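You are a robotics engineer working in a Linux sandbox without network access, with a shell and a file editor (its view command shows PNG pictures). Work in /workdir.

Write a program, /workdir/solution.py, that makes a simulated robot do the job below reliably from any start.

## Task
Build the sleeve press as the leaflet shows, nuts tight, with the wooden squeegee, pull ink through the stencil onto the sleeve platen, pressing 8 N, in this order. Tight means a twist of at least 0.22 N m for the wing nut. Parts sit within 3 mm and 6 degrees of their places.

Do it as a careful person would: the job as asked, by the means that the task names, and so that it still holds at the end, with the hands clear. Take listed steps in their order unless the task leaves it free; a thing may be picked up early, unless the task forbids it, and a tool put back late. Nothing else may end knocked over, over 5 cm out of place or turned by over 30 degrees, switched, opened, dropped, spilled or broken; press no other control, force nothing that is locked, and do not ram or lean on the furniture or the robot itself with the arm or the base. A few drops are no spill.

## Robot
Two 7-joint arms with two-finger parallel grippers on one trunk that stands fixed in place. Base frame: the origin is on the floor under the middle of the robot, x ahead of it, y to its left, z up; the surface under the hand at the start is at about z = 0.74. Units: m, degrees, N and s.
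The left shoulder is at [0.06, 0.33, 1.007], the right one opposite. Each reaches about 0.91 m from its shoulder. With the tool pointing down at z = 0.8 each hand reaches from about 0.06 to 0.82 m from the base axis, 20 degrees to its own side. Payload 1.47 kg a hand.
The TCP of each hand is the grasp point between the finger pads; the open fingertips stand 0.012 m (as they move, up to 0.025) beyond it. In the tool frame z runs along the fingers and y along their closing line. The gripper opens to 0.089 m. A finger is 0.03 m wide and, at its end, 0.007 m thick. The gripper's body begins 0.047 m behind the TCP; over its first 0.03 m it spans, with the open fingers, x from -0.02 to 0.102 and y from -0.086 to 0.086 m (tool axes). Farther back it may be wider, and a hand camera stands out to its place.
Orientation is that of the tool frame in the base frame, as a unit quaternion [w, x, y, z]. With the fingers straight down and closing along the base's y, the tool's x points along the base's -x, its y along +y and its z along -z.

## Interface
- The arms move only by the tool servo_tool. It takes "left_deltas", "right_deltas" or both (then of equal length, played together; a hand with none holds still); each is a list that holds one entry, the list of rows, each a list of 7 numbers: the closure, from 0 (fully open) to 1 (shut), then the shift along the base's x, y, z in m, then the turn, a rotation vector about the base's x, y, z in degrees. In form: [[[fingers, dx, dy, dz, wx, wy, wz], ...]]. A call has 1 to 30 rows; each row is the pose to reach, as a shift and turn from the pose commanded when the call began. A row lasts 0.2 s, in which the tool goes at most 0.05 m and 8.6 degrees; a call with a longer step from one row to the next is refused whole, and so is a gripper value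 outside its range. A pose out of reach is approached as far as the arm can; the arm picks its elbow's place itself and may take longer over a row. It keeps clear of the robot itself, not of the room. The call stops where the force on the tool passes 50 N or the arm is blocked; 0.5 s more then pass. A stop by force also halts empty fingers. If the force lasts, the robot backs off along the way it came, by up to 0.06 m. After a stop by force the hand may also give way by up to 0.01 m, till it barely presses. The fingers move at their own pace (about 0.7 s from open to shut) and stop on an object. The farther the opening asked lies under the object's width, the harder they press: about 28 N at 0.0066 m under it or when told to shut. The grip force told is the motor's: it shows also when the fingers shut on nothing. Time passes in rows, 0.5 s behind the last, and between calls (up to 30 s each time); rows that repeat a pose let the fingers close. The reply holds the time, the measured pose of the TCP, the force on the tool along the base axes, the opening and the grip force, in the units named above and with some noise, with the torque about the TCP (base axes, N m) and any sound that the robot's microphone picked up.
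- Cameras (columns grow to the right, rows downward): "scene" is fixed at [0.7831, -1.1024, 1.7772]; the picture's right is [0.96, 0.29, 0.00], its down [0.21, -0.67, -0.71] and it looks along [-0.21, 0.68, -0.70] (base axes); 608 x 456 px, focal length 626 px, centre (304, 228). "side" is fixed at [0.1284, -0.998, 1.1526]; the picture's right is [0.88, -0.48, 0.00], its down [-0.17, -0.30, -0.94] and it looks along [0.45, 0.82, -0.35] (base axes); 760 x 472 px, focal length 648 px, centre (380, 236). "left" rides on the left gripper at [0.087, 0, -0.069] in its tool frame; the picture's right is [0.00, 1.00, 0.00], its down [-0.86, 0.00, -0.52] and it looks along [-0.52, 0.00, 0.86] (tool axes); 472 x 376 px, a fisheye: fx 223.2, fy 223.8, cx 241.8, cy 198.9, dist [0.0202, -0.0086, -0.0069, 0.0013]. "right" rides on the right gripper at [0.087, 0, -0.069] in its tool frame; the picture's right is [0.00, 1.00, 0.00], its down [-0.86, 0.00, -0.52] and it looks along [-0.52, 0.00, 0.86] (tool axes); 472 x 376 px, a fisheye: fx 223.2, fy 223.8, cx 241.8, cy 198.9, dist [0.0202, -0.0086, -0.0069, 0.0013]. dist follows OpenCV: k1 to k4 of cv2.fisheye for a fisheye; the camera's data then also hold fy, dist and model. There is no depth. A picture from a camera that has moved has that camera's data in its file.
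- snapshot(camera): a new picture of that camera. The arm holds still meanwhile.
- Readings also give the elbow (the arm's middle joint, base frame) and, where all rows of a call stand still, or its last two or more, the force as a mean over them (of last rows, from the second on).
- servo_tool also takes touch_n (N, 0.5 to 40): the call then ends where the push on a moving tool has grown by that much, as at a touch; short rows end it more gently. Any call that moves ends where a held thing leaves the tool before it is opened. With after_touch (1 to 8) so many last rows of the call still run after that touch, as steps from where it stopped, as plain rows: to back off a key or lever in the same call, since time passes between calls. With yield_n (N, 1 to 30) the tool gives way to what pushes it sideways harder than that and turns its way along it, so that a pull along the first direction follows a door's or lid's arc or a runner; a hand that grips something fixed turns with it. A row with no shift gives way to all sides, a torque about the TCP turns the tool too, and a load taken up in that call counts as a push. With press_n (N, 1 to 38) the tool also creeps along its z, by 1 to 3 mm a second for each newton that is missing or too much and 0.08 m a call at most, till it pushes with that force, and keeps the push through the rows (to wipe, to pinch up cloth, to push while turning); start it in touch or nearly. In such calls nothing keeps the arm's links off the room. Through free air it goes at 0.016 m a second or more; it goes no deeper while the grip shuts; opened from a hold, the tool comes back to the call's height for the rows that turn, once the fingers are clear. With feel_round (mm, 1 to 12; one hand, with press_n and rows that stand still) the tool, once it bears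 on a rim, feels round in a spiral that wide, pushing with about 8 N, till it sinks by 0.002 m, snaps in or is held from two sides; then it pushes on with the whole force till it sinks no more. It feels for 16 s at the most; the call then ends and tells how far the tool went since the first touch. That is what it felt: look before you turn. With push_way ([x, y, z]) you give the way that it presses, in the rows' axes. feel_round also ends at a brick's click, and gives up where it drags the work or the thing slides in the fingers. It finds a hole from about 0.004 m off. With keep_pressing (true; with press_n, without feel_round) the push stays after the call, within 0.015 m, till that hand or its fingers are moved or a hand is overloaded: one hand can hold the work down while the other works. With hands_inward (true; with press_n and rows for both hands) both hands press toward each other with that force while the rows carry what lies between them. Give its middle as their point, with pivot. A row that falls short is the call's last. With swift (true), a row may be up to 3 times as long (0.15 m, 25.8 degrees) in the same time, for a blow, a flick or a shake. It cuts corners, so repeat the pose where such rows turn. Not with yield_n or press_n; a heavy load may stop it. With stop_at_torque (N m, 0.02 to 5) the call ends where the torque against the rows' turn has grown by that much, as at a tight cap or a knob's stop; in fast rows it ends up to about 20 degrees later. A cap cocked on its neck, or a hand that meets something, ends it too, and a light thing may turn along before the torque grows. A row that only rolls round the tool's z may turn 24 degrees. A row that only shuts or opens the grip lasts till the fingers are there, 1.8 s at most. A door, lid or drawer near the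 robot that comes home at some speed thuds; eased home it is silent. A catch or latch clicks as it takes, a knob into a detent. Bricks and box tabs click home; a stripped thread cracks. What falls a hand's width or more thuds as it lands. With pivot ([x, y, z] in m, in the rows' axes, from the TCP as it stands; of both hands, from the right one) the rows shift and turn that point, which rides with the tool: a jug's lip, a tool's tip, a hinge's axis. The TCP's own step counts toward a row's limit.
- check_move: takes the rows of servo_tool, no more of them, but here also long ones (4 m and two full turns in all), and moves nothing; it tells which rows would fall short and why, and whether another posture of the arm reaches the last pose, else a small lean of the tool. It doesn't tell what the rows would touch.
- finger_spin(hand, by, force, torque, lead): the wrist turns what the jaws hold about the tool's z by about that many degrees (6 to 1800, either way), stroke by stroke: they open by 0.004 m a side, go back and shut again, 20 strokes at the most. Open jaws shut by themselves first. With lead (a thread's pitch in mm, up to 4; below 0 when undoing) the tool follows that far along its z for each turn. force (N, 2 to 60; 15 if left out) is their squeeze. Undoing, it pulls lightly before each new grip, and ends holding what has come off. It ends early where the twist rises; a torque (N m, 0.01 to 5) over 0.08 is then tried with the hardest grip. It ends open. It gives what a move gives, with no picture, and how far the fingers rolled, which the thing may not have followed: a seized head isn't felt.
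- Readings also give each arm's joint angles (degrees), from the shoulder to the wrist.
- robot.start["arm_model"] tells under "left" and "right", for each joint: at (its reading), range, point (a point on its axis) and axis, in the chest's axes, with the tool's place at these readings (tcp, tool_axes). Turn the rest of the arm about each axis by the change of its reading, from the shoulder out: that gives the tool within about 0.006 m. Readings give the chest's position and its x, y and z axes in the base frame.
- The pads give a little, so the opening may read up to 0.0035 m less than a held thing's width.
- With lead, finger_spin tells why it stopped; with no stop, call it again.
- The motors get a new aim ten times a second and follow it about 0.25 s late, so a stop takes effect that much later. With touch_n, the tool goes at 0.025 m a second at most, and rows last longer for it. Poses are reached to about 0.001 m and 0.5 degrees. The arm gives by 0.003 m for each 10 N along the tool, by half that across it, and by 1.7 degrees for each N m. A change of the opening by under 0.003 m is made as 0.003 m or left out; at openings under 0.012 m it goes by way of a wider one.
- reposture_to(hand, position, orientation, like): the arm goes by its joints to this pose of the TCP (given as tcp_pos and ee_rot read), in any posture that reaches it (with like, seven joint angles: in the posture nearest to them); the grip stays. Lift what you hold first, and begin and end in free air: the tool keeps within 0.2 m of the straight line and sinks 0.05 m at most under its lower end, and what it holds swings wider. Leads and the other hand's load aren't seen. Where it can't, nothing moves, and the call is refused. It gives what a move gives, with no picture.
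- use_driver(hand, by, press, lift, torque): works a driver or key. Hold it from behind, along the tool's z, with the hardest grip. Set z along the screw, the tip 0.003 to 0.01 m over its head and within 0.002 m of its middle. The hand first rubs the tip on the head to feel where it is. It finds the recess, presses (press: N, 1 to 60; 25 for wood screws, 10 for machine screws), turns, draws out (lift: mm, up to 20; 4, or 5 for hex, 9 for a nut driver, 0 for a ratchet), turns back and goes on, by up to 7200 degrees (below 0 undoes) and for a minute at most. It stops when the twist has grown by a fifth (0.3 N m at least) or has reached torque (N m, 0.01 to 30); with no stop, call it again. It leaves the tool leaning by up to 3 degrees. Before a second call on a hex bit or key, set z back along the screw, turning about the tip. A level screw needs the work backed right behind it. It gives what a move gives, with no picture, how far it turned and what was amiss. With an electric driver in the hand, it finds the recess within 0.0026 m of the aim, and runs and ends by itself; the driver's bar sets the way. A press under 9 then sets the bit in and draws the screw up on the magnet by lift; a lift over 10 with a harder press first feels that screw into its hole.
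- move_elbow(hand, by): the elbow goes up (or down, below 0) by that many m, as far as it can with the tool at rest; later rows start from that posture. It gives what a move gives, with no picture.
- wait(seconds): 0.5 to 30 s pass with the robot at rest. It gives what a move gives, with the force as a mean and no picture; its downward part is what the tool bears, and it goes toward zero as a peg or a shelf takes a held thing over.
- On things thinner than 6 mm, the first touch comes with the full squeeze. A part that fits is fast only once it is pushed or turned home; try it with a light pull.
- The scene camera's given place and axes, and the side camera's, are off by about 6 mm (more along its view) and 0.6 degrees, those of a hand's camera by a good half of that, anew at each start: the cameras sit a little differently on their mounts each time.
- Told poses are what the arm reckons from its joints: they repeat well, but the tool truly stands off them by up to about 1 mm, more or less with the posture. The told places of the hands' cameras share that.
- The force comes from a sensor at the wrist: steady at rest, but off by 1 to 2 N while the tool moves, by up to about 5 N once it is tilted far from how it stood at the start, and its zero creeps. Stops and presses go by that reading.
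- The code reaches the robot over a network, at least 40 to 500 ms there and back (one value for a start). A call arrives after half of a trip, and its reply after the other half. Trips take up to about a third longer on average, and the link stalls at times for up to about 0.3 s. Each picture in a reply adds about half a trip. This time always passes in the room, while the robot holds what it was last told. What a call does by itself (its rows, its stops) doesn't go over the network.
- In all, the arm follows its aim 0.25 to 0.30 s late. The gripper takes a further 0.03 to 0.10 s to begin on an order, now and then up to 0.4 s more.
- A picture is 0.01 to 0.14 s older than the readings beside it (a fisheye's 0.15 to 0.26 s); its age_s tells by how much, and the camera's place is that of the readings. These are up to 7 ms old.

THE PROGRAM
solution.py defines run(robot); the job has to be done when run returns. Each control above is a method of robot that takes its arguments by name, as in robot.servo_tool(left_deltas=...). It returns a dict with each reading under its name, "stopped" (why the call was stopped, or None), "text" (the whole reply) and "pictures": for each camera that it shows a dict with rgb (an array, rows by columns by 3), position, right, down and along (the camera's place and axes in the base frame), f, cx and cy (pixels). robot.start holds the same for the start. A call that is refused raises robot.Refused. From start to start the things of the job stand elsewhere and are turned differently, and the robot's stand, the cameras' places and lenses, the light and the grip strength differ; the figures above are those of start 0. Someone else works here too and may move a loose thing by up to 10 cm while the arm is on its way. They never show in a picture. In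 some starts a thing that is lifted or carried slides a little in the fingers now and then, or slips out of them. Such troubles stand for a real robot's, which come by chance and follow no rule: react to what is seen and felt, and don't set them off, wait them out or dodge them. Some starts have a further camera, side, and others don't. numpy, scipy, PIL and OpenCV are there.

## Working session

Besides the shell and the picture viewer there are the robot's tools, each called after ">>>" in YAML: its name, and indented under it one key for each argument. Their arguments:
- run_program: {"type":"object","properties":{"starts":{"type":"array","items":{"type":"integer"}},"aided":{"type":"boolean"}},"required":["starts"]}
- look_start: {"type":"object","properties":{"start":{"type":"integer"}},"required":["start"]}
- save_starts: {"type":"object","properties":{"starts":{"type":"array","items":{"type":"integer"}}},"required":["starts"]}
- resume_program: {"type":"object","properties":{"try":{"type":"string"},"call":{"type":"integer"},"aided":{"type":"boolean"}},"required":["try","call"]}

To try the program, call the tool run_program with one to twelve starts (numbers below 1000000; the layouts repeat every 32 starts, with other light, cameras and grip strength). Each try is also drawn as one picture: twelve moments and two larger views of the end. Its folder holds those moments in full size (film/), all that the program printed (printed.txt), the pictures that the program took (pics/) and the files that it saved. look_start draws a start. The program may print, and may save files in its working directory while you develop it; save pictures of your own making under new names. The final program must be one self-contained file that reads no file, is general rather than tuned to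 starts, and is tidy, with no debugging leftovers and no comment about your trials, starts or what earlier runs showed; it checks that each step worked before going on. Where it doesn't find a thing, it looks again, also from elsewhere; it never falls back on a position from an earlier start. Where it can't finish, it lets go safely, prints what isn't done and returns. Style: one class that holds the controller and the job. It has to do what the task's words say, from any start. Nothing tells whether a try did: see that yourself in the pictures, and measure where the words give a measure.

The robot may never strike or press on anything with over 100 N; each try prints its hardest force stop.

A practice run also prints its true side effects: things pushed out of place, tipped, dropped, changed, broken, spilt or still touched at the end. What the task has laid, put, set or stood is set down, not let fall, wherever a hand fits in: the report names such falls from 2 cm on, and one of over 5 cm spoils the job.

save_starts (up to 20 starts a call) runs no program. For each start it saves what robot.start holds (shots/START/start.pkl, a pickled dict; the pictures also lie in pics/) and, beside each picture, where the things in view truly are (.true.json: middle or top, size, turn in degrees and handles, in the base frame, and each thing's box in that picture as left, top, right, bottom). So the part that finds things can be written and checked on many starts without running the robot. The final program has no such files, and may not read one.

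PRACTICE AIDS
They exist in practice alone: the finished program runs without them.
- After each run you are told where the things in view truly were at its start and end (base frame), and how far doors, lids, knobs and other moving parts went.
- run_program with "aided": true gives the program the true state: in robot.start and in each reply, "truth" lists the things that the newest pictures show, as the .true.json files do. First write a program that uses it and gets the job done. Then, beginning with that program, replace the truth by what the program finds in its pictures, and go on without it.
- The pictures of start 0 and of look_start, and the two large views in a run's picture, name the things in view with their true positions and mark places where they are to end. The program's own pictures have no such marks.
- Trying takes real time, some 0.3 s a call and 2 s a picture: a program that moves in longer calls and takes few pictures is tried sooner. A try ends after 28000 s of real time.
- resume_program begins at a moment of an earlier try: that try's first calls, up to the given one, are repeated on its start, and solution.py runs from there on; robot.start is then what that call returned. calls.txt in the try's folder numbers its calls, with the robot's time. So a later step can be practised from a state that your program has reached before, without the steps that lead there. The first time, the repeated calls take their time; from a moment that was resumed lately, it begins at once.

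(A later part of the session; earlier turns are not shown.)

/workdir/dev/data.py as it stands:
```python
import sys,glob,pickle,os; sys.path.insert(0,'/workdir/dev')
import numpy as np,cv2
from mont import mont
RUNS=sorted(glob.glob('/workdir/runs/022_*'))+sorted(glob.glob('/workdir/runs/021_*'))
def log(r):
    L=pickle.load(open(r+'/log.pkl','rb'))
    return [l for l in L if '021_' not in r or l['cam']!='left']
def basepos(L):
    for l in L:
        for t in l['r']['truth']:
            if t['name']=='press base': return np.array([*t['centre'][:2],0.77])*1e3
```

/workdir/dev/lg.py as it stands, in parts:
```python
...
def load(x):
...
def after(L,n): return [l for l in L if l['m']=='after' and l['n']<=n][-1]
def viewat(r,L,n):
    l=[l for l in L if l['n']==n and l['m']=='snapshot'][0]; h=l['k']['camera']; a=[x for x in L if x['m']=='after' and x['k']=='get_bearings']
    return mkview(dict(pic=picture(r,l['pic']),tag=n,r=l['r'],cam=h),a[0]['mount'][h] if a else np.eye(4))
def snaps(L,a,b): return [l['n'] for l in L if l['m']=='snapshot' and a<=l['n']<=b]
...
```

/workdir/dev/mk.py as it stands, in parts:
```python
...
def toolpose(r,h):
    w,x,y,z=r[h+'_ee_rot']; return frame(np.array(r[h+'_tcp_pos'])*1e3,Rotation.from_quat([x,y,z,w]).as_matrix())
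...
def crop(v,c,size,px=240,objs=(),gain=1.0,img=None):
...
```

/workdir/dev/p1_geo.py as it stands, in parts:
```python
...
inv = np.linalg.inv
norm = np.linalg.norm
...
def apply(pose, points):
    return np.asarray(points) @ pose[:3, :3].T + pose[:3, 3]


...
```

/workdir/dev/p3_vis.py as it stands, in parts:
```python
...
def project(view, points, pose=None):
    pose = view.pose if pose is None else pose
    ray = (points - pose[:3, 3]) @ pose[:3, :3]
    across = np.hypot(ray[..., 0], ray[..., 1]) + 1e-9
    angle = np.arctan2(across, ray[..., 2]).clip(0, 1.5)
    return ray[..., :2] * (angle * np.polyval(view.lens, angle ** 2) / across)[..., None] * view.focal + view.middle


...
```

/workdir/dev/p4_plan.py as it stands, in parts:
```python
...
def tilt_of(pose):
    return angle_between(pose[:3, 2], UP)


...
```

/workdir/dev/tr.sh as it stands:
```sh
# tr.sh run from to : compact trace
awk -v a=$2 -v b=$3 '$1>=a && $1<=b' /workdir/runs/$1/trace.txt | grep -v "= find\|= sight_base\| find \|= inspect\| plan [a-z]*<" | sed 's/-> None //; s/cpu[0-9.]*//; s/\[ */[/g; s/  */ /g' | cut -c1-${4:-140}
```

```bash
cd /workdir/dev && cat p3_vis.py | sed -n 300,420p; cat p2_model.py
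```

```text
    for tilt, roll, period in RESTS[name]:
        centre = np.append(foot[:2], apply(resting(shape, foot, tilt, roll, 0), shape.solids[0])[:, 2].mean())
        grid = plane_grid(centre, half + slack, pitch)
        patches = [{colour: sample(image, project(view, grid)) for colour, image in seen.items()}
                   for view, seen in zip(views, maps)]
        scored = []
        for yaw in np.arange(0, period or 1, 15 if shape.radius < 40 else 6):
            pose, score = resting(shape, foot, tilt, roll, yaw), 0
            for view, patch in zip(views, patches):
                for colour, mask in silhouettes(shape, pose, view.pose[:3, 3], centre, half, pitch).items():
                    score = score + sharpness(view, centre) * cv2.matchTemplate(patch[colour], mask, cv2.TM_CCORR)
            _, top, _, place = cv2.minMaxLoc(np.float32(score))
            scored.append((top, shifted(pose, [*(np.array(place) - slack) * pitch, 0])))
        peaks = [entry for k, entry in enumerate(scored)
                 if entry[0] >= max(scored[k - 1][0], scored[(k + 1) % len(scored)][0])]
        found += sorted(peaks, key=lambda entry: -entry[0])[:2]
    return found


def levels_at(place, name):
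    """The heights in the press frame of the surfaces that a part at this place may rest on."""
    x, y = np.abs(place[:2])
    if name == 'screen':
        return [-10]
    if name == 'washer' and min(norm(place[:2] - post) for post in POSTS) < 15:
        return [-9]
    return [level for level, there in ((0, x < 135 and y < 145),
                                       (BOARD_LEVEL, (x > 120 or y > 130) and x < 180 and y < 465),
                                       (TABLE_LEVEL, x > 155 or y > 440)) if there]


def ground_level(points):
    """The height of the table, board or base under points of the press frame."""
    x, y = abs(points[..., 0]), abs(points[..., 1])
    return np.where((x < 130) & (y < 140), 0, np.where((x < 165) & (y < 450), BOARD_LEVEL, TABLE_LEVEL))


def at_edge(name, pose):
    """Whether a part at a pose in the press frame lies at an edge of the board or the base."""
    return bool(np.ptp(ground_level(apply(pose, SHAPES[name].points)[:, None] + box((-4, 4), (-4, 4), [0]))))


def freedoms(name, pose):
    """How far a fit may move a resting part, each with a doubt: on flat ground it can't tilt, over an edge it can."""
    give = {'nut': 2, 'washer': 0.5}.get(name, 0.05)
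    return [((5, 5, 0.5, give, give, 10), 0)] + [((5, 5, 4, 10, 10, 10), 0.05)] * at_edge(name, pose)


def settled(name, pose):
    """A fitted pose in the press frame, moved up or down onto the ground if that is close."""
    points = apply(pose, SHAPES[name].edge)
    levels = [*levels_at(points.mean(0), name), ground_level(points)]
    gap = min((np.min(points[:, 2] - level) for level in levels), key=abs)
    return shifted(pose, -UP * gap * (abs(gap) < 3.5))


def hot_spots(name, views, maps, base, near, reach):
    """Places in the press frame where patches of a part's colour and size show, the clearest first."""
    shape, pitch = SHAPES[name], 3
    blur = {'rail': 4, 'riser': 5, 'platen': 7, 'screen': 25}.get(name, 2)
    grid = plane_grid(UP * shape.centre[2], 190, pitch)[:, 115:-95]
    grid[..., 2] += ground_level(grid)
    x, y, points = grid[..., 0], grid[..., 1], apply(base, grid)
    colours = shape.colours[:2 if name == 'squeegee' else 1]
    values = [np.max([sample(seen[colour], project(view, points)) for colour in colours], axis=0)
              for view, seen in zip(views, maps)]
    weights = [sharpness(view, points) for view in views]
    heat = (sum(w * v.clip(0) for w, v in zip(weights, values))
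            / (sum(w * abs(v) for w, v in zip(weights, values)) + 0.02))
    heat *= (x > TABLE_EDGE - 5) & ((x < 180) | (abs(y) > 340) | (name == 'rail'))
    heat = cv2.GaussianBlur(np.float32(heat), (0, 0), blur)
    heat -= cv2.GaussianBlur(heat, (0, 0), 3 * blur) * (name != 'screen')
    if near is not None:
        heat *= norm(points[..., :2] - near[:2], axis=-1) < reach
    least = max(0.03, 0.25 * heat.max())
    while heat.max() > least:
        column, row = cv2.minMaxLoc(heat)[3]
        cv2.circle(heat, (column, row), int((5 + 1.4 * shape.radius) / pitch), 0, -1)
        yield grid[row, column]


def locate(name, views, base, others, near=None, reach=0):
    """Looks for a part, everywhere or within `reach` of a place. Returns what might be it, the likeliest first."""
    shape, found = SHAPES[name], []
    maps = [{colour: evidence(view, base, colour, others) for colour in dict.fromkeys(shape.colours)} for view in views]
    for place in islice(hot_spots(name, views, maps, base, near, reach), 2 if shape.radius > 35 else 6):
        point = apply(base, place)
        worth = [sharpness(view, point) * sample(view.usable, project(view, point[None]))[0] for view in views]
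        rank = [k for k in np.argsort(worth)[::-1][:4] if worth[k] > 0]
        chosen, seen = [views[k] for k in rank], [maps[k] for k in rank]
        outlines = [colour_view(views[k], maps[k]) for k in rank]
        options = [guess for level in levels_at(place, name) if rank
                   for guess in guesses(name, chosen, seen, apply(base, [*place[:2], level]), 8 + 0.8 * shape.radius)]
        options.sort(key=lambda guess: -guess[0])
        for guess in [pose for score, pose in options[:6] if score >= options[0][0] - 0.4 * abs(options[0][0])]:
            for spread, doubt in freedoms(name, inv(base) @ guess):
                pose, _ = refine(shape, guess, outlines, spread, (12, 10, 7, 5) if shape.radius > 35 else (6, 4))
                pose, support = refine(shape, pose, chosen, spread, (3, 2, 2, 1.5), [(BASE, base), *others])
                agreement = overlap(shape, pose, chosen, seen)
                pose = base @ settled(name, inv(base) @ pose)
                found.append(SimpleNamespace(pose=pose, centre=apply(pose, shape.centre), agreement=agreement,
                                             support=support, merit=agreement + support - doubt))
    distinct = []
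    for fit in sorted(found, key=lambda fit: -fit.merit):
        if all(norm(fit.centre - other.centre) > 0.9 * shape.radius for other in distinct):
            distinct.append(fit)
    return distinct


def stencil_patch(view, screen):
    """The colours in and round the stencil's opening, one row for each square millimetre."""
    grid = plane_grid(np.zeros(3), 23, 1)[7:-7]
    return cv2.GaussianBlur(sample(view.image, project(view, apply(screen, grid))), (0, 0), 1.5).reshape(-1, 3) + 8


def inked_share(before, after):
    """How much of the opening, through which the black platen showed before, has turned red."""
    opening = before[:, 0] <= np.percentile(before[:, 0], 20)
    return np.mean((after[:, 0] / after[:, 1] > 1.25 * before[:, 0] / before[:, 1])[opening])


# ---------------------------------------------------------------- models

def make_shape(pieces, rims=(), pitch=1.5):
    """A rigid thing made of coloured convex solids, with points along its edges for matching against pictures.

    A rim is the mouth of a hole: (x, y, z, radius, 1 if it faces up or -1 if it faces down).
    """
    colours, solids = zip(*pieces)
    faces, edges = [], []
    for solid in solids:
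        hull = ConvexHull(solid)
        faces.append(np.unique(hull.equations.round(5), axis=0))
        for i, (corners, neighbours) in enumerate(zip(hull.simplices, hull.neighbors)):
            for k, j in enumerate(neighbours):
                first, second = hull.equations[i, :3], hull.equations[j, :3]
                if j > i and first @ second < 0.9999:
                    a, b = solid[np.delete(corners, k)]
                    count = max(1, round(norm(b - a) / pitch))
                    edges += [[a + (b - a) * (n + 0.5) / count, unit(b - a), first, second] for n in range(count)]
    creases = len(edges)
    for x, y, z, radius, facing in rims:
        for a in np.linspace(0, 2 * np.pi, 20, endpoint=False):
            edges.append([[x + radius * np.cos(a), y + radius * np.sin(a), z], [-np.sin(a), np.cos(a), 0],
                          facing * UP, facing * UP])
    edge, tangent, first, second = np.array(edges).transpose(1, 0, 2)
    sharp = np.sum(first * second, axis=1) < 0.8
    sharp[creases:] = True
    points = np.vstack(solids)
    centre = (points.min(0) + points.max(0)) / 2
    return SimpleNamespace(colours=colours, solids=solids, points=points, centre=centre, faces=faces, edge=edge,
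                           radius=norm(points - centre, axis=1).max(), tangent=tangent, first=first, second=second,
                           sharp=sharp)


def hides(shape, points, eye):
    """Which of the points the shape hides from the eye; all in its own frame."""
    hidden = np.zeros(len(points), bool)
    for faces in shape.faces:
        height = points @ faces[:, :3].T + faces[:, 3]
        rate = (eye - points) @ faces[:, :3].T
        crossing = -height / np.where(abs(rate) < 1e-9, 1e-9, rate)
        hidden |= np.where(rate < 0, crossing, 0).max(1).clip(0) < np.where(rate >= 0, crossing, 1).min(1)
    return hidden


def visible_edges(shape, eye):
    """The shape's edge points that are seen from the eye, and which of them lie on an outline."""
    first = np.sum(shape.first * (eye - shape.edge), axis=1)
    second = np.sum(shape.second * (eye - shape.edge), axis=1)
    outline = first * second < 0
    index = np.flatnonzero(outline | (shape.sharp & (first > 0) & (second > 0)))
    index = index[~hides(shape, shape.edge[index] + 0.25 * unit(shape.first[index] + shape.second[index]), eye)]
    return index, outline[index]


def holes(xs, radius, bottom=None, top=None):
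    return [(x, 0, z, radius, facing) for x in xs for z, facing in ((bottom, -1), (top, 1)) if z is not None]


TABLE_LEVEL, BOARD_LEVEL, TABLE_EDGE = -30, -18, -204
STAND_DEPTH, STAND_WIDTH, STAND_HEIGHT = 194, 420, 265
POSTS = [(60, -365), (60, -421)]
STUDS = [(105, -105), (105, 105)]
PEGS = [(-110, -55), (-110, 55)]
WING = [(8, 3.5), (16, 6.5), (19, 13.5), (18, 20), (12.5, 20), (7.5, 9.5)]
HANDLE = [(-28, 25), (28, 25), (28, 71), (24, 75), (-24, 75), (-28, 71)]
CHEEK = [(9, 0), (29, 0), (29, 19), (19, 23), (9, 19)]

BASE = make_shape([('walnut', box((-130, 130), (-140, 140), (-18, 0)))]
                  + [('metal', lathe([(4, 0), (4, 42), (3, 44)], x, y, 16)) for x, y in STUDS]
                  + [('metal', lathe([(4, 0), (4, 19), (2, 26)], x, 0, 16)) for x in (-45, 35)]
                  + [('metal', lathe([(3.75, 0), (3.75, 6), (1.5, 12)], x, y, 16)) for x, y in PEGS], pitch=4)
BOARD = make_shape([('board', box((-165, 165), (-450, 450), (TABLE_LEVEL, BOARD_LEVEL)))]
                   + [('pine', box((40 + s * 6, 40 + s * 20), (175, 245), (BOARD_LEVEL, 1))) for s in (1, -1)]
                   + [('pine', box((x - 9, x + 9), (275, 435), (BOARD_LEVEL, -10))) for x in (-55, 125)]
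                   + [('pine', lathe([(r, BOARD_LEVEL), (r, top)], x, y, 12))
                      for x, y in POSTS for r, top in ((7, -9), (3.5, 1))], pitch=20)
SHAPES = {
    'spacer': make_shape([('black', lathe([(10, 0), (10, 18)]))], holes([0], 4.5, 0, 18)),
    'rail': make_shape([('redwood', box((-125, 125), (-19, 19), (0, 12)))]
                       + [('metal', lathe([(2.5, 12), (2.5, 19), (1.5, 21)], x, 0, 8)) for x in (-20, 20)],
                       holes([-105, 105], 5, 0, 12), pitch=3),
    'washer': make_shape([('metal', lathe([(12, 0), (12, 3)]))], holes([0], 4.5, 0, 3)),
    'nut': make_shape([('metal', lathe([(8, 0), (8, 10)], sides=24))] + [('metal', slab(WING, 3, s)) for s in (1, -1)],
                      holes([0], 4, 0, 10), pitch=1.2),
    'fork': make_shape([('yellow', box((-29, 29), (-8, 8), (0, 4)))]
                       + [('yellow', slab(CHEEK, 16, s)) for s in (1, -1)], holes([-20, 20], 3.5, 0)),
    'riser': make_shape([('pine', box((-58, 58), (-18, 18), (0, 17)))], holes([-40, 40], 5, 0, 17), pitch=2.5),
    'platen': make_shape([('black', box((-75, 75), (-28, 28), (9, 12))), ('pine', box((-75, 75), (-28, 28), (0, 9)))],
                         holes([-40, 40], 5, 0), pitch=3),
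    'pad': make_shape([('blue', lathe([(15, 0), (15, 30)])),
                       ('metal', lathe([(3, 30), (3, 38), (1.2, 43)], sides=12))], holes([0], 4, 0)),
    'screen': make_shape([('metal', box((-100, 100), (s * 57, s * 75), (0, 18))) for s in (1, -1)]
                         + [('metal', box((s * 82, s * 100), (-75, 75), (0, 18))) for s in (1, -1)]
                         + [('metal', box((100, 118), (-7, 7), (9, 17)))], pitch=4),
    'squeegee': make_shape([('redwood', slab(HANDLE, 22)),
                            ('yellow', box((-30, 30), (-4, 4), (0, 25)))], pitch=2),
}

# The ways in which each part can rest: (tilt about its x, roll about its z, the turn after which it looks the same).
RESTS = {
    'spacer': [(0, 0, 0), (90, 0, 180)],
    'rail': [(0, 0, 180)],
    'washer': [(0, 0, 0)],
    'nut': [(0, 0, 180), (90, 0, 360), (92, 18, 360), (92, -18, 360), (119, 0, 360), (180, 0, 180)],
    'fork': [(0, 0, 180), (90, 0, 360)],
    'riser': [(0, 0, 180), (90, 0, 180)],
    'platen': [(0, 0, 180)],
    'pad': [(0, 0, 0), (90, 0, 360)],
    'screen': [(0, 0, 360)],
    'squeegee': [(0, 0, 180), (90, 0, 360)],
}

# Each material's log brightness and two log tints relative to the board's, then their spreads.
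COLOURS = {
    'board': ((-0.03, 0, 0), (0.16, 0.018, 0.011)),
    'table': ((-0.17, -0.27, -0.11), (0.3, 0.028, 0.022)),
    'walnut': ((-0.55, 0.02, 0.09), (0.17, 0.045, 0.016)),
    'redwood': ((-0.46, 0.16, 0.125), (0.19, 0.06, 0.025)),
    'pine': ((-0.2, 0.19, 0), (0.22, 0.04, 0.02)),
    'black': ((-0.95, -0.24, 0.03), (0.22, 0.06, 0.02)),
    'metal': ((0, -0.2, 0.02), (0.28, 0.06, 0.017)),
    'blue': ((-0.35, -0.84, -0.11), (0.3, 0.13, 0.06)),
    'yellow': ((-0.25, 0.7, -0.36), (0.32, 0.2, 0.13)),
}
TINTS = np.array([[1 / 3, 1 / 3, 1 / 3], [0.55, 0.28, -0.83], [0.83, -1.38, 0.55]], np.float32)


OPEN, WRIST_HEIGHT, WRIST_OFFSET = 88.8, 247, 76
CAMERA = np.array([87., 0, -69])


def gripper_boxes(narrowest, widest):
    """Boxes in the tool frame round the fingers as they move between two openings, then round the rest of the hand."""
    tip, half = fingertip(narrowest), widest / 2
    fingers, rest = [], []
    for s in (1, -1):
        fingers += [((-15.5, 15.5), (s * narrowest / 2, s * (half + 7)), (tip - 40, tip)),
                    ((-7.5, 7.5), (s * (half + 7), s * (half + 15)), (tip - 40, tip - 12))]
        rest += [((-15, 15), (s * half, s * (half + 24)), (tip - 60, tip - 36)),
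                 ((-13, 13), (s * half, s * (half + 44)), (-95, tip - 58))]
    rest += [((-26, 26), (-53, 53), (-95, -47)), ((-39, 39), (-53, 53), (-200, -95)),
             ((-58, -34), (-19, 19), (-122, -86)), ((70, 114), (-20, 20), (-108, -62))]
    return fingers, rest


@lru_cache(maxsize=64)
def gripper_points(narrowest, widest):
    """Points on the fingers, then on the rest of the hand and wherever the wrist may be, in the tool frame."""
    fingers, rest = gripper_boxes(narrowest, widest)
    wrist = [rot([0, 0, a]) @ ([WRIST_OFFSET, 0, -WRIST_HEIGHT] + rot([0, b, 0]) @ [45, 0, 0])
             for a in range(-125, 126, 10) for b in range(0, 360, 30)]
    return np.vstack([lattice(b, 4) for b in fingers]), np.vstack([lattice(b, 12) for b in rest] + [wrist])
```

```bash
cd /workdir/dev && cat mk.py | head -40; python - <<'E'
import lg, numpy as np, cv2
r,L=lg.load('030_start409')
ns=lg.snaps(L,247,253); print(ns)
ims=[]
for n in ns:
    v=lg.viewat(r,L,n); B=lg.after(L,n)['base']
    p=lg.project(v,lg.apply(B,[105,105,35])).astype(int)
    im=v.image.astype(np.uint8)[max(0,p[1]-50):p[1]+50,max(0,p[0]-50):p[0]+50]
    ims.append(cv2.resize(im,(330,330),interpolation=cv2.INTER_CUBIC))
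cv2.imwrite('../view/a.png',np.hstack(ims)[...,::-1])
E
```

```text
import glob
exec(''.join(open(f).read() for f in sorted(glob.glob('/workdir/dev/p[1-5]_*.py'))))
from data import *
def toolpose(r,h):
    w,x,y,z=r[h+'_ee_rot']; return frame(np.array(r[h+'_tcp_pos'])*1e3,Rotation.from_quat([x,y,z,w]).as_matrix())
def mkview(l,mount=np.eye(4)):
    v=make_view(l['pic'],mount); v.tag=l['tag']; v.truth=l['r'].get('truth'); v.h=l['cam']
    if l['cam'] in('left','right'):
        T=toolpose(l['r'],l['cam']); f,r=gripper_boxes(*[l['r'][l['cam']+'_width']*1e3]*2); v.tool=T
        for b in f+r[:5]: paint(v.usable,project(v,apply(T,lattice(b,12))),0,4)
    return v
def crop(v,c,size,px=240,objs=(),gain=1.0,img=None):
    eye=v.pose[:3,3]; z=unit(c-eye); x=unit(np.cross(v.pose[:3,1],z)); y=np.cross(z,x)
    g=(np.arange(px)-px/2+.5)*size/px
    P=c+g[None,:,None]*x+g[:,None,None]*y
    im=cv2.remap(v.image if img is None else img,project(v,P).astype('float32'),None,cv2.INTER_CUBIC)[...,::-1]
    im=(im*gain).clip(0,255).astype('uint8').copy()
    for S,T in objs:
        i,s=visible_edges(S,apply(inv(T),eye)); Q=apply(T,S.edge[i])-eye
        Q=Q/(Q@z)[:,None]*norm(c-eye)
        for a,b in zip(Q@x,Q@y): cv2.circle(im,(int((a*px/size+px/2)),int((b*px/size+px/2))),0 if px<300 else 1,(0,255,0),-1)
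    return im
[249, 251, 253]
```

View /workdir/view/a.png

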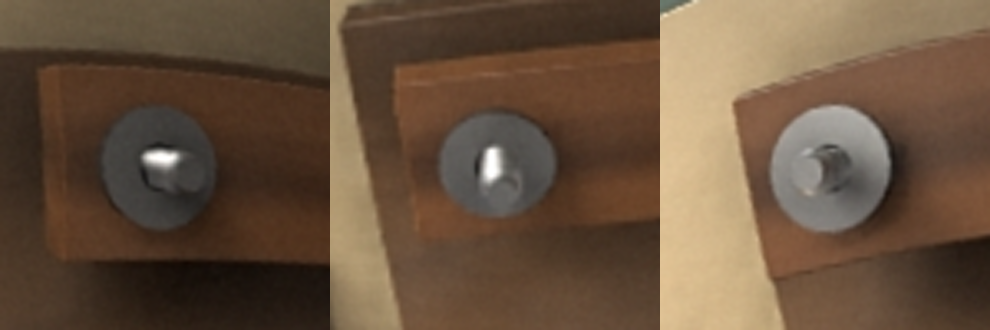

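```bash
cd /workdir/dev; t=$(grep 'left the tool' ../runs/030_start396/trace.txt | grep -v nut | tail -1 | awk '{print $1}'); bash tr.sh 030_start396 $(python -c "print($t-12)") 1600 150 | grep -v "locate \(screen\|platen\|squeegee\|riser\|pad\|nut\|rail\)\|genexpr\|untangle" | head -70
```

```text
 0.0 #0 get_bearings
 35.9 #16 = spin <0.9 -0.6 129.6|0> -15.6 23 -> False F [0. -0.3 0.1] M0.01 w88.7 <0.2 0.7 129.6|0>
 39.4 #19 = spin <0.3 0.5 129.5|0> 90.0 23 -> False F [0. 0. 0.3] M0.00 w88.7 <0.5 0.5 129.2|0>
 42.9 #22 = spin <0.2 0.2 129.3|0> 93.0 23 -> False F [0.3 0.2 0.1] M0.00 w88.7 <-0.2 0.5 129.7|0>
 46.5 #25 = spin <-0.1 0.4 129.9|0> 93.1 23 -> False F [0.1 0.1 0.1] M0.01 w88.7 <0.5 -0.1 129.5|0>
 59.4 #30 = descend <-20.0 -75.0 16.5|0> 15 2 -> 7.1 F [0.1 0.2 0.1] M0.01 w0.0 <-20.1 -74.8 23.6|0>
 61.2 #31 = touch_base -> 769.8 F [-0.1 0. -0.1] M0.01 w0.0 <-19.8 -75.3 97.5|0>
 75.1 #40 = spin <1.3 -0.2 130.0|0> 3.0 23 -> False F [0. -0.1 -0.1] M0.00 w88.7 <0.9 0.5 130.0|0>
 78.7 #43 = spin <0.8 0.4 129.9|0> -89.6 23 -> False F [0. 0. 0.7] M-0.01 w88.7 <0.5 0.3 130.6|0>
 82.4 #46 = spin <0.5 0.2 130.2|0> -94.7 23 -> False F [-0.2 -0.2 0. ] M-0.02 w88.7 <0.4 0.1 130.5|0>
 86.0 #49 = spin <0.4 0.1 130.5|0> -95.6 23 -> False F [0.1 -0.1 -0.1] M0.00 w88.7 <0.9 0.6 130.5|0>
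 99.0 #54 = descend <-20.0 75.0 16.5|0> 15 2 -> 7.9 F [-0.1 -0.1 0.5] M0.00 w0.0 <-19.8 74.6 24.4|0>
 100.8 #55 = touch_base -> 769.7 F [0.1 0.3 0.3] M0.00 w0.0 <-20.0 74.7 97.4|0>
 100.8 #55 take_stock [14]
 100.8 #55 locate fork ['<-141.9 346.1 -18.0|0> 0.93+0.68']
 100.8 #55 locate spacer ['<-55.1 -424.5 -18.0|0> 0.89+0.98', '<-90.1 -360.9 -18.0|0> 0.80+0.88', '<-159.5 141.1 -14.9|90> 0.27+0.36']
 100.8 #55 locate washer ['<60.1 -421.9 -9.0|0> 0.86+0.73', '<60.0 -365.9 -9.0|0> 0.86+0.72', '<-156.4 -371.3 -11.0|36> 0.61+0.46']
 100.8 #55 inspect spacer<-90.1 -360.9 -18.0|0> t0
 126.5 #62 locate spacer ['<-89.7 -360.3 -18.0|0> 0.90+0.93']
 126.5 #63 = plan -> plan(grasp(right w20 l0 g0) fit><105.0 -105.0 28.5|0> c0.0) F [0.7 0.3 -0.2] M0.01 w88.7 
 126.5 #63 pick spacer<-89.7 -360.3 -18.0|0> t0 grasp(right w20 l0 g0)
 132.1 #67 refine pick moved [-0.2 -0.1 0.7] turn [-0. 0. 0.3] sup 0.95 vs rail spacer [0.1 -0.8 0.4] t0
 140.1 #70 = descend <-89.9 -360.4 10.5|0> -> 0.5 F [0.7 0.2 -0.1] M0.01 w28.5 <-90.3 -360.5 11.0|0>
 141.6 #71 = grip 10 F [0.7 0.3 0. ] M0.01 w19.5 <-90.2 -360.5 11.2|0>
 148.3 #76 insert <104.7 -105.0 28.5|0> 44 2.5
 151.7 #78 = descend <104.7 -105.0 79.2|0> 0 -> -0.3 F [0.9 0.2 -0.2] M0.00 w19.5 <104.4 -104.8 78.9|0>
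 158.8 #81 = sink 795.7 [1. 0.3 -0.1] -> 829.0 F [0.6 0.4 0.3] M0.01 w19.5 <105.1 -104.4 59.3|0>
 166.2 #84 = feel_round <105.1 -104.4 59.3|0> 1.3 1.8 -> False F [-0.9 1.6 3.4] M-0.01 w19.2 <105.2 -104.3 59.3|0>
 168.8 #86 = sink 795.7 [1. 0.3 -0.1] -> 828.8 F [0.7 1. -0.3] M0.01 w19.2 <104.6 -105.0 59.1|0>
 169.8 #87 = feel_round <105.1 -104.4 59.3|0> 1.7 2.2 -> False F [-1.3 1.7 0.9] M0.00 w19.2 <105.0 -104.5 57.5|0>
 178.7 #90 = sink 795.7 [1. 0.3 -0.1] -> 798.7 F [0.6 0.4 0.4] M0.00 w19.2 <104.4 -104.9 29.0|0>
 180.1 #91 = grip 29 F [0.6 0.1 0. ] M0.01 w29.3 <104.4 -104.9 29.0|0>
 180.1 #91 confirm spacer<105.0 -105.0 -0.0|0> t0
 185.2 #96 refine confirm moved [-0. -0.6 1.7] turn [-0. 0.8 0.8] sup 0.88 vs rail spacer [0.5 -1.1 1.4] t0
 185.2 #96 inspect spacer<-55.0 -424.2 -18.0|0> t0
 193.0 #102 locate spacer ['<-54.6 -423.9 -18.0|0> 0.91+0.95']
 193.0 #103 = plan -> plan(grasp(right w20 l0 g0) fit><105.0 105.0 28.5|0> c0.4) F [0.7 -0.2 0.1] M-0.01 w88.7 
 193.0 #103 pick spacer<-54.6 -423.9 -18.0|0> t0 grasp(right w20 l0 g0)
 198.3 #107 refine pick moved [0.5 0.2 1.4] turn [0. 0. 0.4] sup 0.90 vs rail spacer [0.7 -0.4 1.2] t0
 205.8 #110 = descend <-54.2 -423.7 10.5|0> -> 0.2 F [0.5 0.1 0.1] M0.02 w28.8 <-54.2 -423.6 10.7|0>
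 207.1 #111 = grip 10 F [0.7 -0.1 0.3] M0.01 w20.0 <-54.0 -423.7 10.9|0>
 214.9 #116 insert <105.1 105.1 28.5|0> 44 2.5
 218.1 #118 = descend <105.1 105.1 79.2|0> 0 -> -0.2 F [0.6 0.1 -0.1] M0.00 w20.0 <104.3 105.1 79.0|0>
 225.5 #121 = sink 795.7 [0.5 -0.1 0. ] -> 828.5 F [0.8 0.2 0.5] M0.01 w20.0 <105.5 105.8 58.8|0>
 229.8 #123 = feel_round <105.5 105.8 58.8|0> 1.3 1.8 -> False F [2. 2.3 -0.6] M0.01 w20.0 <105.0 105.7 57.0|0>
 239.1 #126 = sink 795.7 [0.5 -0.1 0. ] -> 798.3 F [0.5 -0.3 1.1] M0.00 w20.0 <105.1 106.3 28.6|0>
 240.4 #127 = grip 29 F [0.8 -0.2 0.5] M0.00 w28.8 <105.1 106.3 28.6|0>
 240.4 #127 confirm spacer<105.0 105.0 0.0|0> t0
 245.6 #132 refine confirm moved [-0.3 0.2 2. ] turn [0.3 0.3 0. ] sup 0.75 vs rail spacer [0.1 -0.9 1.7] t0
 245.6 #133 = plan -> plan(grasp(right w38 l0 g0) fit><105.0 -0.0 44.7|0> c0.0) F [0.8 -0.2 0.3] M0.01 w88.5 
 245.6 #133 pick rail<126.6 -304.4 -18.0|0> t0 grasp(right w38 l0 g0)
 252.1 #137 refine pick moved [-1.7 -0.3 0.7] turn [0. -0. -0.1] sup 0.68 vs register rail [-0.4 -0.8 0.9] t0
 259.9 #140 = descend <124.8 -304.8 8.7|0> -> 8.8 F [0.5 -0.3 0.9] M0.00 w46.7 <125.3 -304.8 17.5|0>
 259.9 #140 !! pick something is in the way of the fingers
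 262.1 #141 inspect rail<124.8 -304.8 -18.0|0> t0
 269.5 #148 = plan -> plan(grasp(right w38 l0 g0) fit><105.0 0.0 44.7|0> c0.3) F [0.7 -0.4 0.2] M0.00 w88.7 
 269.5 #148 pick rail<110.0 -272.5 -18.0|0> t0 grasp(right w38 l0 g0)
 277.1 #152 refine pick moved [-0.3 -0.1 0.7] turn [0. -0. -0.1] sup 0.62 vs register rail [-0.5 -0.6 0.9] t0
 284.9 #155 = descend <109.7 -272.6 8.7|0> -> -0.0 F [0.4 -0.3 0.3] M0.00 w47.3 <109.4 -272.5 8.7|0>
 286.3 #156 = grip 28 F [0.5 -0.2 0.6] M0.00 w38.0 <109.4 -272.5 9.0|0>
 293.1 #161 insert <105.0 0.0 44.7|0> 26 3
 297.3 #164 = descend <105.0 0.0 83.0|0> 0 -> -0.1 F [0.6 -0.3 -0.6] M0.01 w38.0 <104.9 -0.4 83.0|0>
 308.3 #168 = sink 811.9 [0.7 -0.1 -0.6] -> 815.2 F [0.7 -0.6 -0.2] M0.02 w38.0 <105.0 0.6 45.5|0>
 310.1 #169 = grip 47 F [0.4 -0.2 0.2] M0.00 w47.3 <104.9 1.4 45.2|0>
 310.1 #169 confirm rail<105.0 0.0 18.0|0> t0
 315.2 #174 refine confirm moved [0.2 0.6 0.9] turn [0.1 0. -0.1] sup 0.73 vs register rail [-0.2 -1.2 1.1] t0
 315.2 #175 = plan -> plan(grasp(right w24 l0 g0) fit><105.0 -105.0 54.0|0> c1.7) F [0.5 -0.1 0.3] M0.00 w88.5 
 315.2 #175 pick washer<59.6 -365.2 -9.0|0> t0 grasp(right w24 l0 g0)
 322.2 #179 refine pick moved [0.1 0.7 0.8] turn [-0. -0. 0.] sup 0.64 vs rail washer [0.1 -0.4 1. ] t0
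 330.3 #182 = descend <59.7 -364.4 14.9|0> -> 0.0 F [0.5 -0.3 0.3] M0.01 w33.5 <60.1 -365.1 15.0|0>
```

```bash
cd /workdir/dev && for s in 408 410; do t=$(grep 'left the tool' ../runs/030_start$s/trace.txt | tail -1 | awk '{print $1}'); bash tr.sh 030_start$s $(python -c "print($t-12)") $(python -c "print($t+190)") 170 | grep -v "genexpr\|untangle" | head -26; echo; done
```

```text
1407.1 #829 refine pick moved [0.2 -2.1 -1.6] turn [-0. -0. -1.9] sup 0.53 vs wooden squeegee [0.4 -0.4 -1.2] t0
1413.6 #832 = descend <-12.7 209.5 39.5|0> -> 0.3 F [1. -0.7 0.1] M-0.01 w30.8 <-12.5 209.4 39.8|0>
1414.9 #833 = grip 12 F [0.9 -0.4 0. ] M-0.01 w22.1 <-12.5 209.5 39.8|0>
1417.1 #834 !! pick stopped in row 6 (left hand): the held thing left the tool; the commanded pose is now the measured one
1417.1 #834 !! pull stopped in row 6 (left hand): the held thing left the tool; the commanded pose is now the measured one
1418.4 #835 = grip 31 F [1. -0.5 0.2] M-0.01 w30.8 <-12.9 209.4 130.2|0>
1418.4 #835 pull
1418.4 #835 inspect squeegee<-12.8 209.6 72.9|0> t0
1424.9 #841 locate squeegee ['<31.8 293.4 -18.0|0> 0.58+0.26']
1424.9 #841 !! inspect it is not where it was
1424.9 #841 !! pull it is not where it was
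1424.9 #841 pull
1424.9 #841 survey
1455.7 #858 take_stock [8]
1455.7 #858 locate squeegee ['<23.4 299.7 -18.0|0> 0.61+0.27']
1464.5 #864 locate squeegee []
1470.8 #870 locate squeegee []
1477.7 #876 locate squeegee []
1484.0 #882 locate squeegee []
1494.9 #889 locate squeegee ['<-143.1 314.1 -18.0|0> 0.00+0.12']
1502.6 #895 locate squeegee ['<-19.7 263.5 -7.0|90> 0.47+0.31']
1514.7 #902 locate squeegee []
1521.3 #908 locate squeegee ['<120.5 -338.0 -18.0|0> 0.00+0.13', '<145.9 -430.6 -18.0|0> 0.00+0.13']
1530.9 #915 locate squeegee []
1537.6 #921 locate squeegee ['<23.8 295.9 -18.0|0> 0.56+0.19']
1548.4 #928 locate squeegee []

1550.4 #812 refine pick moved [0. -0.2 -1.9] turn [0. 0. 0.3] sup 0.61 vs wooden squeegee [-0.7 -1.4 -1.8] t0
1558.1 #815 = descend <-48.0 455.5 27.5|0> -> -0.4 F [1.1 1.3 -0.1] M0.04 w30.7 <-47.7 456.0 27.1|0>
1559.6 #816 = grip 12 F [1.1 0.9 0.1] M0.04 w22.0 <-47.4 455.8 27.4|0>
1561.8 #817 !! pick stopped in row 6 (left hand): the held thing left the tool; the commanded pose is now the measured one
1561.8 #817 !! pull stopped in row 6 (left hand): the held thing left the tool; the commanded pose is now the measured one
1563.3 #818 = grip 31 F [1.3 1.4 -0.2] M0.04 w30.7 <-47.7 455.7 129.7|0>
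1563.3 #818 pull
1563.3 #818 inspect squeegee<-48.0 456.0 72.5|0> t0
1570.3 #824 locate squeegee ['<-83.7 540.8 -18.9|90> 0.93+0.72']
1570.3 #824 inspect squeegee<-83.7 540.8 -18.9|90> t90
1579.3 #830 locate squeegee ['<-83.2 540.6 -18.9|90> 0.95+0.75']
1579.3 #831 = plan -> plan(grasp(left w56 l-26 g0) stage><41.3 342.3 34.5|64> c2.3) F [1.2 1.3 -0.5] M0.04 w88.3 
1579.3 #831 pick squeegee<-83.2 540.6 -18.9|90> t90 grasp(left w56 l-26 g0)
1588.6 #835 refine pick moved [0.3 -0.1 0.7] turn [-0. 0. -0.7] sup 0.43 vs wooden squeegee [0.6 -0.3 0.4] t90
1597.7 #838 = descend <-123.1 574.3 -1.2|26> -> -0.5 F [1.4 1.5 -0.2] M-0.08 w65.7 <-123.7 574.6 -1.7|26>
1599.2 #839 = grip 46 F [1.2 1.4 0.5] M-0.06 w60.1 <-123.5 574.5 -1.3|26>
1600.9 #840 = grip 65 F [1.1 1.7 -0.1] M-0.07 w65.1 <-123.7 574.3 -1.3|26>
1600.9 #840 !! pick the grip missed
1600.9 #840 !! pull the grip missed
1602.9 #841 survey
1634.9 #858 take_stock [8]
1634.9 #858 locate squeegee ['<-83.6 540.2 -19.0|90> 0.96+0.88']
1634.9 #858 pull
1634.9 #858 inspect squeegee<-83.6 540.2 -19.0|90> t90
1649.0 #865 locate squeegee ['<-82.7 540.1 -18.9|90> 0.94+0.73']
1649.0 #866 = plan -> plan(grasp(left w56 l-26 g0) stage><41.9 362.3 41.2|64> c2.3) F [1.7 0.9 -0.2] M0.04 w88.7 
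```

```bash
cd /workdir/dev && grep -n 'left the tool' ../runs/030_start396/trace.txt | cut -c1-60; python - <<'E'
import lg, numpy as np, cv2
r,L=lg.load('030_start408')
e=[l for l in L if l['m']=='snapshot' and l['n']<=841][-1]
print([t for t in e['r']['truth'] if 'squeegee' in t['name']])
ns=lg.snaps(L,835,841); ims=[]
for n in ns:
    v=lg.viewat(r,L,n); B=lg.after(L,n)['base']
    ims.append(lg.crop(v,lg.apply(B,[19,281,10]),170,330))
r,L=lg.load('030_start396')
e=[l for l in L if l['m']=='snapshot'][-1]
print([t for t in e['r']['truth'] if 'fork' in t['name']])
t=[l for l in L if l['m']=='snapshot' and any('fork' in t['name'] for t in l['r']['truth'])]
ims2=[]
for l in t[-6:-3]:
    c=np.array([x for x in l['r']['truth'] if 'fork' in x['name']][0]['centre'])*1e3
    ims2.append(lg.crop(lg.viewat(r,L,l['n']),c,170,330)); print(l['n'],c)
cv2.imwrite('../view/a.png',np.vstack([np.hstack(ims),np.hstack(ims2)]))
E
```

```text
[{'name': 'wooden squeegee', 'centre': [0.59, 0.291, 0.782], 'size': [0.06, 0.022, 0.075], 'yaw': -150.0, 'tilt': 90, 'foot_top_z': [0.752, 0.812]}]
[{'name': 'register fork', 'centre': [0.596, 0.01, 0.781], 'size': [0.058, 0.016, 0.023], 'yaw': -90.0, 'tilt': 180, 'foot_top_z': [0.77, 0.793]}]
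846 [596.  10. 781.]
848 [596.  10. 781.]
850 [596.  10. 781.]
```

View /workdir/view/a.png

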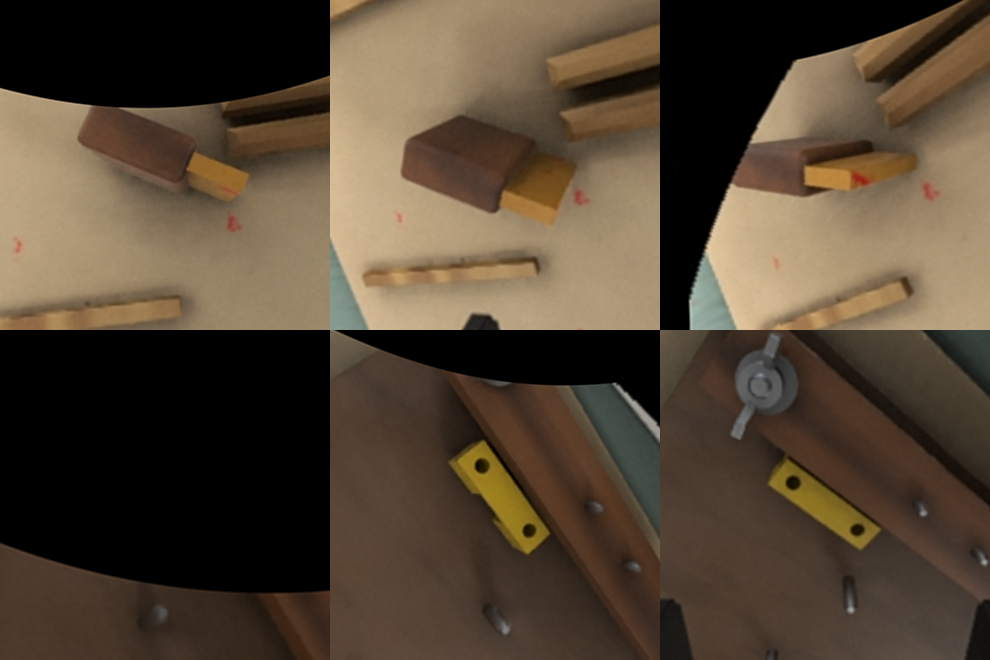

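```bash
cd /workdir/dev; cat > t50.py <<'E'
import lg, glob, sys, numpy as np
from lg import *
for d in sorted(sum((glob.glob(f'/workdir/runs/{x}_*') for x in sys.argv[1].split(',')),[])):
    r,L=load(d.split('/')[-1]); out=[]
    for i,l in enumerate(L):
        if l['m']=='servo_tool' and 'left the tool' in (l['r']['stopped'] or ''):
            a=[x for x in L[i:] if x['m']=='after'][0]; h=[k for k in l['k'] if k.endswith('deltas')][0][:-7]
            if not a['load']: continue
            B=a['base']; T=toolpose(l['r'],h); P=inv(B)@T@inv(a['load'][1]); nm=a['load'][0]
            s=[x for x in L[i:] if x['m']=='snapshot'][:3]
            tt=[t for x in s for t in x['r']['truth'] if t['name'].endswith(nm)]
            t=min(tt,key=lambda t:norm((apply(inv(B),np.array(t['centre'])*1e3)-P[:3,3])[:2]),default=None)
            out.append('%s#%d(%s) %s l%.0f -> %s'%(nm,l['n'],a['k'],P[:3,3].round().astype(int),180-tilt_of(T),t and (apply(inv(B),np.array(t['centre'])*1e3).round().astype(int).tolist(),t.get('tilt'))))
    if out: print(d[-12:],'; '.join(out))
E
python t50.py 027,028,029,030; grep -n '!!' ../runs/030_start396/trace.txt | grep -v ' find \| inspect' | cut -c1-110 | head -20
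```

```text
/027_start20 platen#671(put_back) [   0 -208   74] l0 -> ([1, -206, -12], 0)
80: 259.9 #140  !! pick something is in the way of the fingers
430:1140.6 #621  !! plan there is no room for the fingers
436:1140.6 #621  !! plan there is no room for the fingers
456:1192.9 #645  !! plan there is no room for the fingers
466:1212.4 #656  !! plan there is no room for the fingers
481:1245.2 #676  !! set_down something is in the way
498:1287.6 #700  !! set_down something is in the way
565:1572.9 #864  !! set_down something is in the way
```

```bash
cd /workdir/dev && cat > t50.py <<'E'
import lg, glob, sys, re, numpy as np
from lg import *
for d in sorted(sum((glob.glob(f'/workdir/runs/{x}_*') for x in sys.argv[1].split(',')),[])):
    r,L=load(d.split('/')[-1]); out=[]
    picks=[(int(m[1]),m[2]) for m in re.finditer(r'#(\d+) +pick (\w+)<',open(d+'/trace.txt').read())]
    for i,l in enumerate(L):
        if l['m']=='servo_tool' and 'left the tool' in (l['r']['stopped'] or ''):
            h=[k for k in l['k'] if k.endswith('deltas')][0][:-7]; B=after(L,l['n'])['base']
            T=inv(B)@toolpose(l['r'],h); n0,nm=[p for p in picks if p[0]<l['n']][-1]
            s=[x for x in L[i:] if x['m']=='snapshot'][:3]
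            tt=[t for x in s for t in x['r']['truth'] if t['name'].endswith(nm)]
            t=min(tt,key=lambda t:norm((apply(inv(B),np.array(t['centre'])*1e3)-T[:3,3])[:2]),default=None)
            out.append('%s#%d(+%d) %s l%.0f -> %s'%(nm,l['n'],l['n']-n0,T[:3,3].round().astype(int).tolist(),180-tilt_of(T),t and (apply(inv(B),np.array(t['centre'])*1e3).round().astype(int).tolist(),t.get('tilt'))))
    if out: print(d[-12:],'; '.join(out))
E
python t50.py 027,028,029,030; bash tr.sh 030_start396 1095 1300 150 | grep -v "locate \(screen\|platen\|squeegee\|riser\|pad\|nut\|rail\)\|genexpr\|untangle\|inspect" | head -40
```

```text
/027_start10 nut#581(+109) [104, 105, 68] l2 -> ([105, 106, 43], 0); fork#652(+37) [101, -1, 80] l4 -> ([105, 1, 42], 0)
/027_start17 nut#357(+113) [106, -106, 69] l0 -> ([105, -105, 44], 0)
/027_start20 nut#532(+103) [105, 104, 68] l0 -> ([104, 104, 43], 0); platen#671(+9) [0, -208, 98] l0 -> ([1, -206, -12], 0)
s/027_start3 nut#426(+96) [104, -106, 69] l0 -> ([105, -105, 43], 0); nut#590(+106) [105, 106, 67] l0 -> ([105, 105, 43], 0)
028_start321 nut#270(+9) [-181, -176, 6] l11 -> ([-170, -173, -20], 75); nut#342(+9) [-181, -178, 5] l10 -> ([-170, -177, -20], 75); nut#522(+107) [104, -106, 69] l0 -> ([104, -106, 43], 0)
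028_start322 nut#372(+101) [104, -104, 69] l0 -> ([104, -105, 43], 0); nut#417(+9) [-99, -325, 109] l1 -> ([-87, -349, -12], 119); fork#618(+30) [105, -1, 78] l0 -> ([104, -1, 42], 0)
028_start324 nut#503(+106) [105, -104, 69] l0 -> ([105, -104, 44], 0); fork#738(+32) [105, -1, 79] l0 -> ([106, 0, 42], 0)
028_start328 platen#774(+9) [-74, -213, 98] l0 -> ([-77, -215, -12], 0)
028_start337 nut#604(+111) [100, 106, 70] l10 -> ([104, 106, 43], 0)
028_start341 nut#381(+108) [104, -106, 67] l0 -> ([104, -106, 42], 0); nut#515(+99) [104, 105, 69] l0 -> ([104, 106, 42], 0)
028_start342 nut#596(+108) [106, 107, 69] l0 -> ([104, 106, 44], 0)
028_start343 nut#398(+101) [105, -105, 68] l0 -> ([105, -105, 43], 0); nut#432(+9) [-126, -478, 1] l26 -> ([-110, -492, -20], 0)
029_start371 nut#121(+14) [-23, -64, 110] l6 -> ([46, -70, 10], 0)
030_start391 nut#607(+101) [104, 106, 69] l0 -> ([105, 105, 43], 0); fork#702(+35) [103, 1, 83] l0 -> ([106, 0, 42], 0)
030_start393 nut#374(+107) [103, -105, 69] l0 -> ([104, -106, 44], 0)
030_start395 fork#603(+38) [101, 2, 80] l0 -> ([105, 1, 41], 0)
030_start396 nut#423(+10) [44, 13, 108] l0 -> ([-17, -44, 10], 0); fork#607(+10) [70, 0, 101] l0 -> ([73, 31, 11], 180)
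030_start398 fork#628(+33) [104, 1, 82] l0 -> ([106, 0, 42], 0)
030_start400 nut#282(+10) [-116, -224, 61] l0 -> ([-117, -226, -12], 119); nut#310(+12) [-118, -254, 60] l69 -> ([-101, -247, -8], 0)
030_start402 nut#363(+104) [105, -106, 69] l0 -> ([105, -105, 43], 0)
030_start408 nut#279(+10) [74, -132, 108] l0 -> ([27, -117, 10], 0); squeegee#834(+9) [-13, 209, 130] l0 -> ([20, 280, 12], 90)
030_start409 washer#245(+18) [105, 108, 64] l0 -> ([104, 104, 32], 0)
030_start410 nut#494(+104) [105, 105, 69] l0 -> ([106, 106, 43], 0); squeegee#817(+9) [-48, 456, 130] l0 -> ([-112, 565, -19], 90)
030_start414 nut#515(+99) [105, 105, 69] l0 -> ([105, 104, 43], 0)
1099.2 #596 locate fork ['<-58.8 82.1 0.0|0> 0.97+0.82']
1099.2 #597 = plan -> plan(grasp(left w16 l0 g0) fit><105.0 0.0 58.5|0> c0.0) F [0.3 0. 0.2] M-0.01 w88.7 
1099.2 #597 pick fork<-58.8 82.1 0.0|0> t0 grasp(left w16 l0 g0)
1104.8 #601 refine pick moved [-0.1 0.2 0.2] turn [0. 0. 0.2] sup 0.85 vs register fork [-0.1 -0.9 0.3] t0
1112.3 #604 = descend <-58.9 82.3 28.5|0> -> -0.2 F [0.1 -0.1 0.3] M0.00 w24.8 <-59.3 81.7 28.2|0>
1113.8 #605 = grip 6 F [0. -0.1 0.3] M-0.01 w16.0 <-59.3 81.7 28.3|0>
1119.1 #608 = grip 25 F [0. 0. 0.2] M0.00 w24.8 <70.9 -0.1 101.3|0>
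1132.9 #615 locate fork ['<73.2 30.5 0.0|0> 0.84+0.54']
1140.6 #621 locate fork ['<65.1 28.7 15.5|90> 0.93+0.59']
1140.6 #621 !! plan there is no room for the fingers
1140.6 #621 nudge fork<65.1 28.7 15.5|90> t90 ns
1140.6 #621 !! plan there is no room for the fingers
1140.6 #621 survey
1173.5 #638 take_stock [8]
1173.5 #638 locate fork ['<72.5 29.9 4.5|0> 0.92+0.67', '<90.8 52.6 0.0|0> 0.77+0.34']
1187.4 #644 locate fork ['<63.8 29.0 15.8|90> 0.89+0.58']
1187.4 #644 nudge fork<63.8 29.0 15.8|90> t90 ns
1192.9 #645 !! plan there is no room for the fingers
1200.9 #651 locate fork ['<72.2 30.2 4.1|0> 0.88+0.59']
1200.9 #651 nudge fork<72.2 30.2 4.1|0> t0 ns
1210.0 #655 = descend <72.3 -18.7 43.5|0> -> -0.5 F [-0.3 0.7 0. ] M-0.02 w0.0 <72.4 -19.1 43.0|0>
1212.4 #656 !! plan there is no room for the fingers
1221.0 #663 locate fork ['<64.9 51.0 15.4|90> 0.90+0.65']
1221.0 #664 = plan -> plan(grasp(right w58 l10 g0) stage><7.6 70.5 24.5|10> c15.2) F [0.1 0.7 -0.1] M-0.02 w88.7 
1221.0 #664 pick fork<64.9 51.0 15.4|90> t90 grasp(right w58 l10 g0)
1227.3 #668 refine pick moved [0.6 -0.1 0.6] turn [-0. -0. -0.6] sup 0.75 vs register fork [3.8 -1.1 4.7] t180
1234.8 #671 = descend <61.4 51.0 31.9|10> -> -0.2 F [0.2 0.8 0.1] M-0.04 w66.8 <61.0 51.0 31.7|10>
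1236.2 #672 = grip 48 F [0.5 0.5 0.9] M-0.05 w58.0 <62.2 50.6 32.1|10>
1237.9 #673 set_down <7.6 70.5 24.5|10>
1245.2 #676 = descend <7.6 70.5 19.5|10> 10 -> 12.7 F [0.4 0.5 0.4] M-0.02 w58.0 <7.5 70.9 32.2|10>
1245.2 #676 !! set_down something is in the way
1254.9 #680 = descend <62.2 50.6 29.1|10> 9 -> 3.3 F [0.5 0.6 0.3] M-0.03 w58.0 <62.3 51.0 32.4|10>
1256.3 #681 = grip 67 F [0.4 0.6 0. ] M-0.03 w66.8 <62.2 50.9 32.4|10>
1265.2 #688 locate fork ['<65.5 50.2 15.7|90> 0.92+0.61']
1265.2 #689 = plan -> plan(grasp(right w58 l10 g0) stage><-10.9 51.8 24.8|10> c14.7) F [0.7 0.5 -0.1] M-0.01 w88.7 
1265.2 #689 pick fork<65.5 50.2 15.7|90> t90 grasp(right w58 l10 g0)
1271.7 #693 refine pick moved [0.2 -0.1 -0.1] turn [-0. -0. -0.1] sup 0.79 vs register fork [3. -1. 4.3] t180
1278.5 #696 = descend <63.6 50.2 32.5|10> -> 0.2 F [0.6 0.6 -0.2] M-0.04 w66.8 <63.6 50.3 32.7|10>
1279.9 #697 = grip 48 F [0.7 0.8 1. ] M-0.03 w58.0 <63.7 50.7 33.3|10>
1281.7 #698 set_down <-10.9 51.8 24.8|10>
```

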